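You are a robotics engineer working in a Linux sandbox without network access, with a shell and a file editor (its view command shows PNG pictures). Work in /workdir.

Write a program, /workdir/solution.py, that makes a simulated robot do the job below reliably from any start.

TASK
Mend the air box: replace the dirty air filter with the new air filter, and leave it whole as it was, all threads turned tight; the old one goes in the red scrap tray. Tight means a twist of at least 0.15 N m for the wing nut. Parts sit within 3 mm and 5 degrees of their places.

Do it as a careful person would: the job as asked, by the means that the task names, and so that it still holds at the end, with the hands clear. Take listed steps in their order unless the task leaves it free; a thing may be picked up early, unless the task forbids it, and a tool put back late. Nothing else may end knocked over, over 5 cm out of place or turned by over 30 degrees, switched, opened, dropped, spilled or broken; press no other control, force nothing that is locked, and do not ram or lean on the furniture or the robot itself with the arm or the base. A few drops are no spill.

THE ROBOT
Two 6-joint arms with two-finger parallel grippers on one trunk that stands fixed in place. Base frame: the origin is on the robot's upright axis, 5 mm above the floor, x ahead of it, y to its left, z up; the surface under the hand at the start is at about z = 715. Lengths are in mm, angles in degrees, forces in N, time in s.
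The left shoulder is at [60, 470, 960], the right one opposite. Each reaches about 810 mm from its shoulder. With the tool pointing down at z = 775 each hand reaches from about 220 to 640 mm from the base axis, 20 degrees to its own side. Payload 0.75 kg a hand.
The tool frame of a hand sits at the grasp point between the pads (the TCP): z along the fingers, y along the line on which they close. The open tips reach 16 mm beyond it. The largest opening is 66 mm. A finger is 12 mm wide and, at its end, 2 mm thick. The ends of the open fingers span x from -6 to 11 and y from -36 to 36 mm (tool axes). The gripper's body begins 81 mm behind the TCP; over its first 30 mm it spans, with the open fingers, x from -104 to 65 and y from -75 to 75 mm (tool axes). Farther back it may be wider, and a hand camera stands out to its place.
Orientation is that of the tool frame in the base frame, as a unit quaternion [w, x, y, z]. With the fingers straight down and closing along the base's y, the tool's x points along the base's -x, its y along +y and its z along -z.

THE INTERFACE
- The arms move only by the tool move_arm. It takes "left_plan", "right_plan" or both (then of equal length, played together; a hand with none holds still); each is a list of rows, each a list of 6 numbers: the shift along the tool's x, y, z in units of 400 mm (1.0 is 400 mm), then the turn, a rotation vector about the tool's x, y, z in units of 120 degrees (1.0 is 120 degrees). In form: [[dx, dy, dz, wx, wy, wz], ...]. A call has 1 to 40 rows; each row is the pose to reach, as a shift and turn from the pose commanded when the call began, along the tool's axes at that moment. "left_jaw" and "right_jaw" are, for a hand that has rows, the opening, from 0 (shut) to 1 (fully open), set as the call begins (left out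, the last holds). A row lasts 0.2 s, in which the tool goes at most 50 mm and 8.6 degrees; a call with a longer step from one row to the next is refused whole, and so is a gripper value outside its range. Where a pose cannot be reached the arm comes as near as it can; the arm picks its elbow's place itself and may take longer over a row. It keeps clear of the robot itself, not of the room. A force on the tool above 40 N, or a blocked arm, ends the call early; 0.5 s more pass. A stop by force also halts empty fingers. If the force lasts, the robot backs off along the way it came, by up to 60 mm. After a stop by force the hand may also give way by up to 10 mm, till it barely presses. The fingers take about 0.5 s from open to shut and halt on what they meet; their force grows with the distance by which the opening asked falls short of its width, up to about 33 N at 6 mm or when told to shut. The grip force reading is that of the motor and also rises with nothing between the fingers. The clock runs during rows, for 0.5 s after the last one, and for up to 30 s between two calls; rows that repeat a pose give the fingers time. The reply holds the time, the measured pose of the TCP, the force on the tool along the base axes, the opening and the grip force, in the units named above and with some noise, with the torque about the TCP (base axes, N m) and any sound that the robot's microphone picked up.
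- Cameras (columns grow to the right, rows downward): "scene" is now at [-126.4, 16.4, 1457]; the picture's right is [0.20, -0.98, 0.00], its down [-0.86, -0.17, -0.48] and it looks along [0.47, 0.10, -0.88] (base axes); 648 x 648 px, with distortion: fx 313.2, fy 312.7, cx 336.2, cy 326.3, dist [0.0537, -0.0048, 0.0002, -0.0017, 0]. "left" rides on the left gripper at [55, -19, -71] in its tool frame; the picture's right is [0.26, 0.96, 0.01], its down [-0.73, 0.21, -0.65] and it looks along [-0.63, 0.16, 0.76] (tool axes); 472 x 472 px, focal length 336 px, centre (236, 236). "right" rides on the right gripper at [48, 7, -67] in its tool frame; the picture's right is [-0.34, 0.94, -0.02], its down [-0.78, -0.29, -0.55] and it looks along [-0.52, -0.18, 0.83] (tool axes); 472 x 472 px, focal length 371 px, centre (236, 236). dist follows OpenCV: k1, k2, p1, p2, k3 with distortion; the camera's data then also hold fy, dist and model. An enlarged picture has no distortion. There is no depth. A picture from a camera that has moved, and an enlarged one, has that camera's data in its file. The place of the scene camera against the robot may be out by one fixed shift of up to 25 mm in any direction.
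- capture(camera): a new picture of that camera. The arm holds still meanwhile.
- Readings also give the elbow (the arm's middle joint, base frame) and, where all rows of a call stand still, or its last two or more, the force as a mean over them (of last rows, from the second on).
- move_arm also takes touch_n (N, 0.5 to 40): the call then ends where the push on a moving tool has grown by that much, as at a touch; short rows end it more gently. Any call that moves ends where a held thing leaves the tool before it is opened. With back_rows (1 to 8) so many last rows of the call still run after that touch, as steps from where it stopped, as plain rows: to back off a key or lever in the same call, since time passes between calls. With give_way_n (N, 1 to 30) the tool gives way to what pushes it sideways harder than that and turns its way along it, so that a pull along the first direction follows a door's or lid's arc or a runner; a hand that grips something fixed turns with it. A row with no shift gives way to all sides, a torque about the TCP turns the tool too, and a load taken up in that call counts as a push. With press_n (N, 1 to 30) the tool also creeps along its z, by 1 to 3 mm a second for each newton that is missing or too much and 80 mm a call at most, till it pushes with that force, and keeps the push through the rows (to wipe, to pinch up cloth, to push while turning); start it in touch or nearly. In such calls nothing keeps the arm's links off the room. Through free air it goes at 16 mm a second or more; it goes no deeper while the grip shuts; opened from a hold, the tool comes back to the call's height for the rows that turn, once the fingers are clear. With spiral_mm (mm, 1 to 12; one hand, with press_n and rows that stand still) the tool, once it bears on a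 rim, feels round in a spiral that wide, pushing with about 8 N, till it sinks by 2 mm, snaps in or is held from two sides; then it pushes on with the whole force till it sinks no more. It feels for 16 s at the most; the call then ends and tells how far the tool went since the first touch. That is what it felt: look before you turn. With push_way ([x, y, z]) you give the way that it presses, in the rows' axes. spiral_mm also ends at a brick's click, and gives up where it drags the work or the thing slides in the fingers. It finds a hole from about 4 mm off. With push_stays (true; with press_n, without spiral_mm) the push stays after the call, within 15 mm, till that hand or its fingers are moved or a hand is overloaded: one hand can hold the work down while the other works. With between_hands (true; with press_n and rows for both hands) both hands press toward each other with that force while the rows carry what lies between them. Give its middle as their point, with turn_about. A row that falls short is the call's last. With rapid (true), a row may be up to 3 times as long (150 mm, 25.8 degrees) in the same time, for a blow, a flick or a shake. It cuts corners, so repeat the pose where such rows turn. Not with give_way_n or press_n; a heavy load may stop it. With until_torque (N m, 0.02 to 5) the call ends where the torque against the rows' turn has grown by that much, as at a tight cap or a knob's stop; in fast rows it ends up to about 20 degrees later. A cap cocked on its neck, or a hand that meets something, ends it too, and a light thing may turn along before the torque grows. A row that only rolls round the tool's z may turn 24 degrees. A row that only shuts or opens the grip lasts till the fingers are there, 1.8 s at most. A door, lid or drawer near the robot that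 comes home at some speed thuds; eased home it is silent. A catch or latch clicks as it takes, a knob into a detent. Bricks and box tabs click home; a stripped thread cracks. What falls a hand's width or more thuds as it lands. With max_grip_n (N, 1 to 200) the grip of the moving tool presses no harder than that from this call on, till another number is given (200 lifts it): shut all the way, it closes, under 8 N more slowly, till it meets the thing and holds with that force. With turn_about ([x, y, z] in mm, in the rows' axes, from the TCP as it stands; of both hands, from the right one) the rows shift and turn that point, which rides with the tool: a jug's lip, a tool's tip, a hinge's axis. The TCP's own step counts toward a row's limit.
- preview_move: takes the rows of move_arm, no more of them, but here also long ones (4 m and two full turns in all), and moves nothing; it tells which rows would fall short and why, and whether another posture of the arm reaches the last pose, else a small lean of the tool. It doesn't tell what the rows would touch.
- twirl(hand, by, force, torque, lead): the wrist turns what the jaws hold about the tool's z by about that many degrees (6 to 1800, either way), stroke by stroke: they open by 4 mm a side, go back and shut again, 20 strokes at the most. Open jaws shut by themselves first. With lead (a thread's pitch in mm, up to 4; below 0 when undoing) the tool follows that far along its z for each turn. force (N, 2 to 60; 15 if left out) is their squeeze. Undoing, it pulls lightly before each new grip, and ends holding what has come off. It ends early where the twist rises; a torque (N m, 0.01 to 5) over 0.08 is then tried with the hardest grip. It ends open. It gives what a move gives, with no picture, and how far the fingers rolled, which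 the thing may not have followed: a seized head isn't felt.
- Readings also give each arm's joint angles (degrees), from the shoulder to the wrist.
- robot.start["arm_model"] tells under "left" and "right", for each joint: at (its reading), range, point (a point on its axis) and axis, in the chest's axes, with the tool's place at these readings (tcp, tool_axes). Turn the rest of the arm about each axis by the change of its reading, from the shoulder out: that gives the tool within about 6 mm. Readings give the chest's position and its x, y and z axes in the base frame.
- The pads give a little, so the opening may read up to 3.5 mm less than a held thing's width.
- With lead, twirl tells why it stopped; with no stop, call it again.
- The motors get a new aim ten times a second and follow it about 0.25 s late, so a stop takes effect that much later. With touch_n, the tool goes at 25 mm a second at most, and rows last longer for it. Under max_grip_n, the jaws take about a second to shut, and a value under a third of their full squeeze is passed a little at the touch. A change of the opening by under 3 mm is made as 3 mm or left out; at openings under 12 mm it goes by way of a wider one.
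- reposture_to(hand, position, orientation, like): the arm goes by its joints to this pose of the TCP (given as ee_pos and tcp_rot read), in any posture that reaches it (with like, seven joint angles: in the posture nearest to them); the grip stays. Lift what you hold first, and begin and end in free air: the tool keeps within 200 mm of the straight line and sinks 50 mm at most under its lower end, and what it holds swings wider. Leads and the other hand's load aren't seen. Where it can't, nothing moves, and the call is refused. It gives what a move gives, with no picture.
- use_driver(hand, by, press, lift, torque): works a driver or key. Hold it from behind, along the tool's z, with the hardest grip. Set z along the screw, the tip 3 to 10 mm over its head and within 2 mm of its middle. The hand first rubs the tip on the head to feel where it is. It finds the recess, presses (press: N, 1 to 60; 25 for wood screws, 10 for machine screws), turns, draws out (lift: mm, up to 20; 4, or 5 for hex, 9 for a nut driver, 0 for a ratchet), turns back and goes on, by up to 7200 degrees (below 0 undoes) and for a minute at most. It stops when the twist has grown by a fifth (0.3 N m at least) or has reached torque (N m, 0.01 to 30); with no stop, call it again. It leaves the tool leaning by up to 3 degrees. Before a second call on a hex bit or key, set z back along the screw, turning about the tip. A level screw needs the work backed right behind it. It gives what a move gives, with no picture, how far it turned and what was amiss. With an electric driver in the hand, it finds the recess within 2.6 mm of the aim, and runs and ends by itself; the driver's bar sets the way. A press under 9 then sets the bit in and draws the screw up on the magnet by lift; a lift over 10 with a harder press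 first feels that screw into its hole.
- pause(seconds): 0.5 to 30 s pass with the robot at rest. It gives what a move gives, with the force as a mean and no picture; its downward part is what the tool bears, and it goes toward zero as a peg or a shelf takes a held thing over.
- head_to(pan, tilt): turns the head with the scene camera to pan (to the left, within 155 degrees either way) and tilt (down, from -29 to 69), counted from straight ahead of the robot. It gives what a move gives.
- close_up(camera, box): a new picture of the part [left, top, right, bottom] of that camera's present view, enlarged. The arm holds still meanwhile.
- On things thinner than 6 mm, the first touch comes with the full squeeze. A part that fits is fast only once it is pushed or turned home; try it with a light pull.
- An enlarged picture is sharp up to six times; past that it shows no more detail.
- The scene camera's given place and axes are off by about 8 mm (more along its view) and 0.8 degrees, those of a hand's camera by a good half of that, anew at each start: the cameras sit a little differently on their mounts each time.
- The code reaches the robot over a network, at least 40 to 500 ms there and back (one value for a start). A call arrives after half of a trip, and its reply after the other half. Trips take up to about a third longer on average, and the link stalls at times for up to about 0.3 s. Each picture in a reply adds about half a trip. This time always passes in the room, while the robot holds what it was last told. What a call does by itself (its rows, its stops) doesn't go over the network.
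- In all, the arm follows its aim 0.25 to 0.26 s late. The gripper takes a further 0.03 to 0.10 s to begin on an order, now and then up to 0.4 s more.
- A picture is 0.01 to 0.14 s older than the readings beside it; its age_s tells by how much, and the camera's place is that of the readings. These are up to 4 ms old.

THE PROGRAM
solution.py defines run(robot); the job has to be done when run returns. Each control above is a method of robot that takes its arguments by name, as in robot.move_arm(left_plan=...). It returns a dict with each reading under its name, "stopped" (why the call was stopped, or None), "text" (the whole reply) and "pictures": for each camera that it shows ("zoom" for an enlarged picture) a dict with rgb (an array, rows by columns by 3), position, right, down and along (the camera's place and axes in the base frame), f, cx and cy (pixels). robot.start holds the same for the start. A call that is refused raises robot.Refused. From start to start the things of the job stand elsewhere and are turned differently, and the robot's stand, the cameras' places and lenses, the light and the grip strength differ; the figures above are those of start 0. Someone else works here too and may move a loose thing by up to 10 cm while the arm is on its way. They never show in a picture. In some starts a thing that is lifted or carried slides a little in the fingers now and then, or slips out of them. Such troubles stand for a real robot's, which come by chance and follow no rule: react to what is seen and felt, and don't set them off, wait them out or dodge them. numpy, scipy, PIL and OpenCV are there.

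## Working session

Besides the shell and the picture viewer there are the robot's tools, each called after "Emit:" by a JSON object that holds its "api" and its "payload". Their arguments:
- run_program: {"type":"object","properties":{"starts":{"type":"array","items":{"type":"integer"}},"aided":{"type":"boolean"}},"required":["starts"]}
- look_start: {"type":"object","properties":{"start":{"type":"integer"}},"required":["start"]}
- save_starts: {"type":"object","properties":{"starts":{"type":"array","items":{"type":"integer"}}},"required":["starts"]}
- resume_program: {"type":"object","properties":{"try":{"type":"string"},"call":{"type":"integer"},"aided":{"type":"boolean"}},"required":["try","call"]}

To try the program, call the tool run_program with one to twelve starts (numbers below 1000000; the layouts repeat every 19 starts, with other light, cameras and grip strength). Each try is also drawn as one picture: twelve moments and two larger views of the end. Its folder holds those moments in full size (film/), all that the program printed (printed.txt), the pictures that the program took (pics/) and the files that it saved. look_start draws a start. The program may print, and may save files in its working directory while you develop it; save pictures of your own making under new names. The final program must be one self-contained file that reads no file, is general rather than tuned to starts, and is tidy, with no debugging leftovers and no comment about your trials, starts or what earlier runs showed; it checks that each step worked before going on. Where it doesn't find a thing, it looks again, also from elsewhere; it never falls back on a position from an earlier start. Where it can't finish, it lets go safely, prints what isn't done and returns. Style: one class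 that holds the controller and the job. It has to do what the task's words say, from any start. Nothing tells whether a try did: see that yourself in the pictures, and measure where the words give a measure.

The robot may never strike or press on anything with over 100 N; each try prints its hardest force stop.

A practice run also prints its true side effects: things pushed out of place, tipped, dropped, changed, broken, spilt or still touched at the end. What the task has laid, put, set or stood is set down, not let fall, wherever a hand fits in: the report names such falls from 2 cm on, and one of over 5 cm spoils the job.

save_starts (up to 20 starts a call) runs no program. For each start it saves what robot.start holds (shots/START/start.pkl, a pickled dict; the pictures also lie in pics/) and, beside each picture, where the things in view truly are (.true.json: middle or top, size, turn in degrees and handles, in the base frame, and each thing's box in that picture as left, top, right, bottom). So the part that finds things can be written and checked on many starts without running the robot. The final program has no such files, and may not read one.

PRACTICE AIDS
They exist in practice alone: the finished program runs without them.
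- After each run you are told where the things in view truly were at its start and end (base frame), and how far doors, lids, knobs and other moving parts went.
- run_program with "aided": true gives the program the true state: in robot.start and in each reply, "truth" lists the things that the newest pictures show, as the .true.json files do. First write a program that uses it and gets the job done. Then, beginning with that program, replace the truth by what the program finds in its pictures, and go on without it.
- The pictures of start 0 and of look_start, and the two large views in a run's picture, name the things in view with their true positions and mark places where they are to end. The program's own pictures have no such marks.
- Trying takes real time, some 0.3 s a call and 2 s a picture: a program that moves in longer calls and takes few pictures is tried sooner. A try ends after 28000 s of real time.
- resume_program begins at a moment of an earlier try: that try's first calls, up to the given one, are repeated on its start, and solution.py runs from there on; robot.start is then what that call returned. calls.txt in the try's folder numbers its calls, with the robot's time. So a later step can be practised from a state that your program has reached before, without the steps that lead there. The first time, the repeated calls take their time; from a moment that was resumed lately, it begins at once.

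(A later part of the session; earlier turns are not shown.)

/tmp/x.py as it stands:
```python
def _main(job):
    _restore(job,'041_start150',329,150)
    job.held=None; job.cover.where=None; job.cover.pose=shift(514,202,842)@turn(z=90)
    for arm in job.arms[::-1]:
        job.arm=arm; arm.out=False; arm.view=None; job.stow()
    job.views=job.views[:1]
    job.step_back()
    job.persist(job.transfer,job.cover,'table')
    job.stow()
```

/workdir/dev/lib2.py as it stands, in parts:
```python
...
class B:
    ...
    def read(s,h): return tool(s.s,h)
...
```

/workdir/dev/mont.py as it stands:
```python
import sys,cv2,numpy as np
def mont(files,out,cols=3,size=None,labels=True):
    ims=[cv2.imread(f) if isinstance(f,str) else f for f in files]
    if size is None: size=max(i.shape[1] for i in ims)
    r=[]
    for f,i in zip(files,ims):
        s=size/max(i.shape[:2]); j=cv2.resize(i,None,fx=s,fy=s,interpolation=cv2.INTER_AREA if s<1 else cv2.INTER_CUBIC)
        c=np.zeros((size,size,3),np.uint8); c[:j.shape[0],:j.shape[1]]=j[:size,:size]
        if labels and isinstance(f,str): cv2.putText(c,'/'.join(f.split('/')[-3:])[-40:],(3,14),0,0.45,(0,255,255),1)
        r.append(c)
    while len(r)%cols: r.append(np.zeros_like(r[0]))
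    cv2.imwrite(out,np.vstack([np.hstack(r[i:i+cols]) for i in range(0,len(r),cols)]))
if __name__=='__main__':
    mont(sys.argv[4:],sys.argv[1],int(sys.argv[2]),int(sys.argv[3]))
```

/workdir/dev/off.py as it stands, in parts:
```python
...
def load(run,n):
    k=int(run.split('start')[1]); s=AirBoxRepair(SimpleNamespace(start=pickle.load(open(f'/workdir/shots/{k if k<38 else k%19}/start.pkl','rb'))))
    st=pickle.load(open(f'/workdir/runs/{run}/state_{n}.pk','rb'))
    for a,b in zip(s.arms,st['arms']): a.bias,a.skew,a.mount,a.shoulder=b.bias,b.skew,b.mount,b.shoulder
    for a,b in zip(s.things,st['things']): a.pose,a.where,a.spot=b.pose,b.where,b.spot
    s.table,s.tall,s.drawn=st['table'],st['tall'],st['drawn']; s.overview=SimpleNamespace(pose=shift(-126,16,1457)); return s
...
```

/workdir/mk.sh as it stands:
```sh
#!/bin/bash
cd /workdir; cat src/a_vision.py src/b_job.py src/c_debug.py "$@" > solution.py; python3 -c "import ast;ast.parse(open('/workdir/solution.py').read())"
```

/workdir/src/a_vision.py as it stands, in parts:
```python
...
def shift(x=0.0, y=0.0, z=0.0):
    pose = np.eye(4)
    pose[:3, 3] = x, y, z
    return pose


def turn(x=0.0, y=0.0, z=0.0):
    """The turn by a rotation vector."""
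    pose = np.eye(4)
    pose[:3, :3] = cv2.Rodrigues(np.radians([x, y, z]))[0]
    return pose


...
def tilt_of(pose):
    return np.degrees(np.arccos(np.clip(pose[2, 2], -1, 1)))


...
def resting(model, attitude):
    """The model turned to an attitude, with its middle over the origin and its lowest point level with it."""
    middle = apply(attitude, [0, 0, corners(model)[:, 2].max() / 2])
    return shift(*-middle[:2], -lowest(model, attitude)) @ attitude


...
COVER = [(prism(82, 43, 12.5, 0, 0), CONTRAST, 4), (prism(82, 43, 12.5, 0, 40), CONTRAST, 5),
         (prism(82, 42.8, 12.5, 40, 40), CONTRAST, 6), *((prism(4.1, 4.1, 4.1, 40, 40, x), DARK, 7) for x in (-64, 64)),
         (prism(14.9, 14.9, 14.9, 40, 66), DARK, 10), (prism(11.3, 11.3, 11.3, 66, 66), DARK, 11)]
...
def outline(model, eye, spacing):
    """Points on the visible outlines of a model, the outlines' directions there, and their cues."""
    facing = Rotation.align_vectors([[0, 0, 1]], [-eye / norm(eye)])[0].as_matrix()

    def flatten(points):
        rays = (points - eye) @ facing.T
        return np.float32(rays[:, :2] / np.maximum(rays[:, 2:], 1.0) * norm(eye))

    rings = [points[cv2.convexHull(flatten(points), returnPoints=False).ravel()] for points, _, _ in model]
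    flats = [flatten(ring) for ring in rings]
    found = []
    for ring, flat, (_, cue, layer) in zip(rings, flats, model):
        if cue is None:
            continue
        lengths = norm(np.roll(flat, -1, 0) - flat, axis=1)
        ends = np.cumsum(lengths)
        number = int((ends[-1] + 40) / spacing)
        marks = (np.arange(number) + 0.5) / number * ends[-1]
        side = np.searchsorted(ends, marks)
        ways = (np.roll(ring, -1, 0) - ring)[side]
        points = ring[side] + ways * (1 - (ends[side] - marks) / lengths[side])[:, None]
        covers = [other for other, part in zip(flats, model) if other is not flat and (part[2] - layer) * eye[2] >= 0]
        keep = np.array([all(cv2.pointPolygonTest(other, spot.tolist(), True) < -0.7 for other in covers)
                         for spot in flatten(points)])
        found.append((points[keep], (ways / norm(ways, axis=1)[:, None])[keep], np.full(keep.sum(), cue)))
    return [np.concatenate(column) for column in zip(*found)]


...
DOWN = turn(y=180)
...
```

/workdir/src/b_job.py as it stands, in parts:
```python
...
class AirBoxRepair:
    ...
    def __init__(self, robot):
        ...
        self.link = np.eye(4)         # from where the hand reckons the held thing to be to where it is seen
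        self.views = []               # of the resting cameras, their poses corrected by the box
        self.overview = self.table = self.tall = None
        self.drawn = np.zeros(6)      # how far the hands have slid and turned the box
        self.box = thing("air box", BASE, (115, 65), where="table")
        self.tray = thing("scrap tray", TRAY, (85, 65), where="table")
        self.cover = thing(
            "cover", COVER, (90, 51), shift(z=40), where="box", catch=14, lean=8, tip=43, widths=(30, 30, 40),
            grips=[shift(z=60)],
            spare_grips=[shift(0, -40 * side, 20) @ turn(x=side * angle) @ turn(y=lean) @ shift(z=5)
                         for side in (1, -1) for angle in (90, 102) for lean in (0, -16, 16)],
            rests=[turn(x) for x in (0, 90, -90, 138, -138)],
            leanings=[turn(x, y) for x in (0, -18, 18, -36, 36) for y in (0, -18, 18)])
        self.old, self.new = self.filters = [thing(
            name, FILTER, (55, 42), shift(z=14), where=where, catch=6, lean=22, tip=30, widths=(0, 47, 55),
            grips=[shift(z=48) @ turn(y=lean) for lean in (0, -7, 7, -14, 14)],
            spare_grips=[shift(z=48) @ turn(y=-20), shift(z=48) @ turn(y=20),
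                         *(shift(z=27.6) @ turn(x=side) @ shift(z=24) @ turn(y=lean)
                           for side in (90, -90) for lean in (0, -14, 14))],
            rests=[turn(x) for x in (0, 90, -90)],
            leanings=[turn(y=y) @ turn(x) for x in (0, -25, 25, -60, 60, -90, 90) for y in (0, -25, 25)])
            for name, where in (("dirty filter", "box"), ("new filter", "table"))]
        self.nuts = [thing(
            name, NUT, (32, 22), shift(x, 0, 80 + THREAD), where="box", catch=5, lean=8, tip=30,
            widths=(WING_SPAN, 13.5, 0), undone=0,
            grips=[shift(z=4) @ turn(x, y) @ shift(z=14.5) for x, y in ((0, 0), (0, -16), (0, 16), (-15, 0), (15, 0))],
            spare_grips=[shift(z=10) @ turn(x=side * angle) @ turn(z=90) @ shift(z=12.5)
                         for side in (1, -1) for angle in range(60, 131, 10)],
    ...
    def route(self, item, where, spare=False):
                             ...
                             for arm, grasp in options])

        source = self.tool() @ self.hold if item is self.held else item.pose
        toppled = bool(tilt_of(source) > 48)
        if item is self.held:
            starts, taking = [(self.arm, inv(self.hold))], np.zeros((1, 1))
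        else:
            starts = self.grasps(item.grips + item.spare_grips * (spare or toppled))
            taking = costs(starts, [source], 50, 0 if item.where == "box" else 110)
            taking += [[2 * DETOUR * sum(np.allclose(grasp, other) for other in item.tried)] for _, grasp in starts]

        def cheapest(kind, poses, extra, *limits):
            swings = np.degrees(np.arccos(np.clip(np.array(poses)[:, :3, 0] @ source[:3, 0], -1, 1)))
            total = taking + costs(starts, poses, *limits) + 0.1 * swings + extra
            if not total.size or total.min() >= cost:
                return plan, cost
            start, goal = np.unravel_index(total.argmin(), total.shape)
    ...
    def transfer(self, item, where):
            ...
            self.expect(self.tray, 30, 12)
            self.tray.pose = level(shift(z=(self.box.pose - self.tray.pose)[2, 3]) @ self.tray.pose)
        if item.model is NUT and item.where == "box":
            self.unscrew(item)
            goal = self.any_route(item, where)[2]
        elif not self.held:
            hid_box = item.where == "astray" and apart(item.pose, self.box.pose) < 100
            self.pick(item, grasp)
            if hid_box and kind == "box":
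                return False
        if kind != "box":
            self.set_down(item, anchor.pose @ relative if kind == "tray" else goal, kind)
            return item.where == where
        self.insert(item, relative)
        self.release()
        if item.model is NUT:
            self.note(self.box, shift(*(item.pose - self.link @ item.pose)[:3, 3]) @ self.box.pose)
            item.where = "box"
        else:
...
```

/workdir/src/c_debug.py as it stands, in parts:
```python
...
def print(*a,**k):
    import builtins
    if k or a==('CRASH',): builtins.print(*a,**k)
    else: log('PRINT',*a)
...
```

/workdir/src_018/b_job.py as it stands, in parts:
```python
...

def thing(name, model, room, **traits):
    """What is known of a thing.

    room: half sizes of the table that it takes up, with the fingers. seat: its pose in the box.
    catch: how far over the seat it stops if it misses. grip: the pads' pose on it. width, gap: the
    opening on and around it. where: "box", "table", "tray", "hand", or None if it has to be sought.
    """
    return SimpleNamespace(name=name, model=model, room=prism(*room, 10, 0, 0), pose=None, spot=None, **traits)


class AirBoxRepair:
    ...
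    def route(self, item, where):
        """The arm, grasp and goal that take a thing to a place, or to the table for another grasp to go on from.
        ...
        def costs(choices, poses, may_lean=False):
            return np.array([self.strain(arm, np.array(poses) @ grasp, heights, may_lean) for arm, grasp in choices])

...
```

Emit:
{"api": "resume_program", "payload": {"try": "040_start150", "call": 327, "aided": true}}

```text
start 150: the program ran to its end; ended at 863 s after 373 calls; force stops 0; side effects: none; picture: runs/050_start150/film.png
truly, at the start (base frame, mm): black air box middle [415.0, 191.0, 758.0], turned -93.0 degrees; new air filter middle [462.0, -64.0, 741.0], turned -128.0 degrees; grey air box cover middle [415.0, 191.0, 786.0], turned -93.0 degrees; wing nut middle [419.0, 255.0, 801.0], turned -93.0 degrees; wing nut middle [412.0, 127.0, 801.0], turned -93.0 degrees; scrap top [316.0, 448.0, 717.0], turned -77.0 degrees; valve spring middle [583.0, 30.0, 732.0], turned -32.0 degrees; red scrap tray middle [316.0, 448.0, 730.0], turned -77.0 degrees; air box leaflet middle [530.0, 609.0, 846.0], turned -78.0 degrees; T-handle scraper middle [770.0, 467.0, 907.0], turned -179.0 degrees; cream-handled pick middle [775.0, 441.0, 906.0], turned -2.0 degrees; cylinder head middle [779.0, 602.0, 953.0], turned -86.0 degrees
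truly, at the end (base frame, mm): black air box middle [415.0, 191.0, 758.0], turned -93.0 degrees; new air filter middle [462.0, -64.0, 741.0], turned -128.0 degrees; grey air box cover middle [677.0, 222.0, 747.0], turned -93.0 degrees; wing nut middle [297.0, 284.0, 721.0], turned 119.0 degrees; wing nut middle [312.0, 82.0, 721.0], turned 90.0 degrees; dirty air filter middle [414.0, 191.0, 755.0], turned -94.0 degrees; scrap top [316.0, 448.0, 717.0], turned -77.0 degrees; red scrap tray middle [316.0, 448.0, 730.0], turned -77.0 degrees; air box leaflet middle [530.0, 609.0, 846.0], turned -78.0 degrees; yellow cloth middle [465.0, -365.0, 730.0], its own corners [[396.0, -318.0, 714.0], [453.0, -398.0, 714.0], [572.0, -425.0, 714.0], [568.0, -312.0, 723.0]], 24% lying open
CRASH
```

```bash
cd /workdir && cut -c1-130 runs/050_start150/log.txt | grep -vE "examine_cover slr q 0.[0123]|registered_" | head -70
```

```text
[12] persist cover table left t 461.9
[12] find cover left t 461.9
[123]   #39 examine_cover slr q 0.43 [483.4 463.9 774 101.5 137.6] chg [-42.6 -20.1 59.1 29.7 136.5 22] 4s
[138]   #43 examine_cover slr q 0.45 [623.4 181.7 781.1 88.3 132] chg [-7.6 -2.3 23.2 2.7 42 -0.9] 4s
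[162]   #49 examine_cover slr q 0.45 [625.3 185 779.5 88.4 131.8] chg [-10.6 -29 5.5 2.4 -6.2 -1.7] 4s
[165]   #50 examine_cover slr q 0.46 [625.3 185.2 779.5 88.1 130.5] chg [-10.6 1.2 5.6 2 -7.5 -2.1] 4s
[171]   #52 examine_cover slr q 0.44 [483.1 467.6 773.6 102.2 137.7] chg [8.7 -11.8 -0.4 1 -0.1 0.2] 4s
[180]   #54 examine_cover slr q 0.44 [705.8 215.9 772.5 81.9 139.5] chg [1.7 1.9 -1.4 -2.3 -1.4 -8.1] 4s
[183]   #55 examine_cover slr q 0.45 [702.1 214.5 775.4 84.7 139.7] chg [-1.9 -17.5 1.5 0 -1.7 -5.3] 4s
[186]   find astray [41.1 -288.1 20.5 -1.8 139.7] true [44.7 -260 -38.4 0 138]
[186] transfer cover table left t 461.9
[186]   route cover left lean 102 [537 200 757.9 -90 90] astray
[187] close_in cover 66 left t 688.9
[189]   #57 sight_cover l q 0.74 [699.3 228.5 772.8 85.8 138.1] chg [-2.8 14 -2.6 1.1 1.5 1.1] 
[191]   #58 sight_cover l q 0.45 [699.2 227.7 772.9 85.7 138.6] chg [-0.1 -0.8 0.1 -0.2 -0.5 -0.1] 
[191]   #59 sight_cover l q 0.45 [699.2 227.5 772.5 85.7 138.2] chg [-0.1 -1 -0.3 -0.2 -0.1 -0.1] 
[191] !! transfer InterruptedError('the cover is not where it was') 
      TRUTH [('black air box', [415.0, 191.0, 758.0], -93.0, 0), ('new air filter', [462.0, -64.0, 741.0], -128.0, 0), ('grey air 
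[191] PRINT Starting over, as the cover is not where it was.
[194] find cover left t 699.5
[208]   #66 examine_cover slr q 0.47 [700 217 772.7 87.9 138.6] chg [0.7 -11.5 -0.2 0.6 -0.5 2.2] 
[229]   #71 examine_cover slr q 0.49 [626.4 197.5 779.3 84.3 131.7] chg [-6 6.5 21.4 2.1 41.7 -1.9] 3s
[235]   #73 examine_cover slr q 0.47 [626.5 197.7 779.2 84.3 131.7] chg [-5.9 -17.3 21.3 2.1 41.6 -2] 3s
[247]   #76 examine_cover slr q 0.46 [627.1 198.1 778.8 84.4 131.1] chg [-41.2 12 20.9 -12.6 -138.3 1.1] 
[259]   #79 examine_cover slr q 0.44 [625.6 185.2 779.3 88 130.5] chg [-11.7 1 5.4 1.7 -7.6 2.1] 
[262]   #80 examine_cover slr q 0.42 [626.4 191 778.8 86.4 130.7] chg [-10.9 -23.2 4.9 0.1 -7.3 0.6] 
[265]   #81 examine_cover slr q 0.43 [699.3 214.9 773.6 88.4 136.6] chg [61.9 -17.3 -0.3 4.9 85.3 2.6] 
[268]   #82 examine_cover slr q 0.45 [625.7 185.4 779.2 88.1 130.6] chg [-5.6 19.2 5.3 1.7 -7.5 2.2] 
[280]   #85 examine_cover slr q 0.40 [699.9 214.9 773 87.3 136.6] chg [0.5 22 -0.9 -0.1 1.4 1.5] 
[334]   #99 examine_cover slr q 0.47 [626.7 197.5 779.1 84.3 130.6] chg [-41.5 11.3 21.2 -12.8 -138.7 1.2] 
[349]   #103 examine_cover slr q 0.45 [626 185.3 779 88.3 131.2] chg [-11.4 1.1 5.1 2.1 -6.9 2.4] 
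[352]   #104 examine_cover slr q 0.46 [625.2 190.3 780.1 86 131.8] chg [-12.2 -23.9 6.1 -0.4 -6.2 0.2] 
[355]   #105 examine_cover slr q 0.43 [699.3 214.9 773.6 88.3 136.6] chg [61.9 -17.3 -0.3 4.9 85.2 2.6] 
[358]   #106 examine_cover slr q 0.43 [481.1 476.1 773.9 100.1 137.6] chg [5.7 2.5 0 -1.5 -0.7 2.3] 
[364]   #107 examine_cover slr q 0.42 [698.7 216.2 773.8 86.9 136.9] chg [-0.7 -0.7 -0.2 -0.5 1.2 1.1] 
[367]   #108 examine_cover slr q 0.41 [699.9 214.7 772.9 87.7 136.6] chg [0.5 21.7 -1.1 0.3 1.4 1.9] 
[370]   #109 examine_cover slr q 0.42 [698.9 216.1 773.7 87 136.6] chg [-0.5 -18.8 -0.2 -0.4 1.4 1.2] 
[373]   #110 examine_cover slr q 0.49 [626.4 184.8 778.7 90.2 132.2] chg [-72.2 8.4 4.8 -9.2 -89.4 9.7] 
[373]   find astray [41.6 -267.1 -14.5 10.7 40.4] true [44.7 -260 -38.4 0 138]
[373] transfer cover table left t 708.3
[373] !! transfer RuntimeError('there is no way to take the cover to the table') 
      TRUTH [('black air box', [415.0, 191.0, 758.0], -93.0, 0), ('new air filter', [462.0, -64.0, 741.0], -128.0, 0), ('grey air 
[373] Traceback (most recent call last):
  File "solution.py", line 1810, in run
    try: _main(job)
  File "solution.py", line 1821, in _main
    job.persist(job.transfer,job.cover,'table')
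  File "solution.py", line 1644, in persist
    if step(*arguments):
  File "solution.py", line 1401, in transfer
    arm, grasp, goal, kind = self.any_route(item, where)
  File "solution.py", line 1208, in any_route
    raise RuntimeError(f"there is no way to take the {item.name} to the {where}")
RuntimeError: there is no way to take the cover to the table

[373] END real 735 cpu 344 mem 328
```

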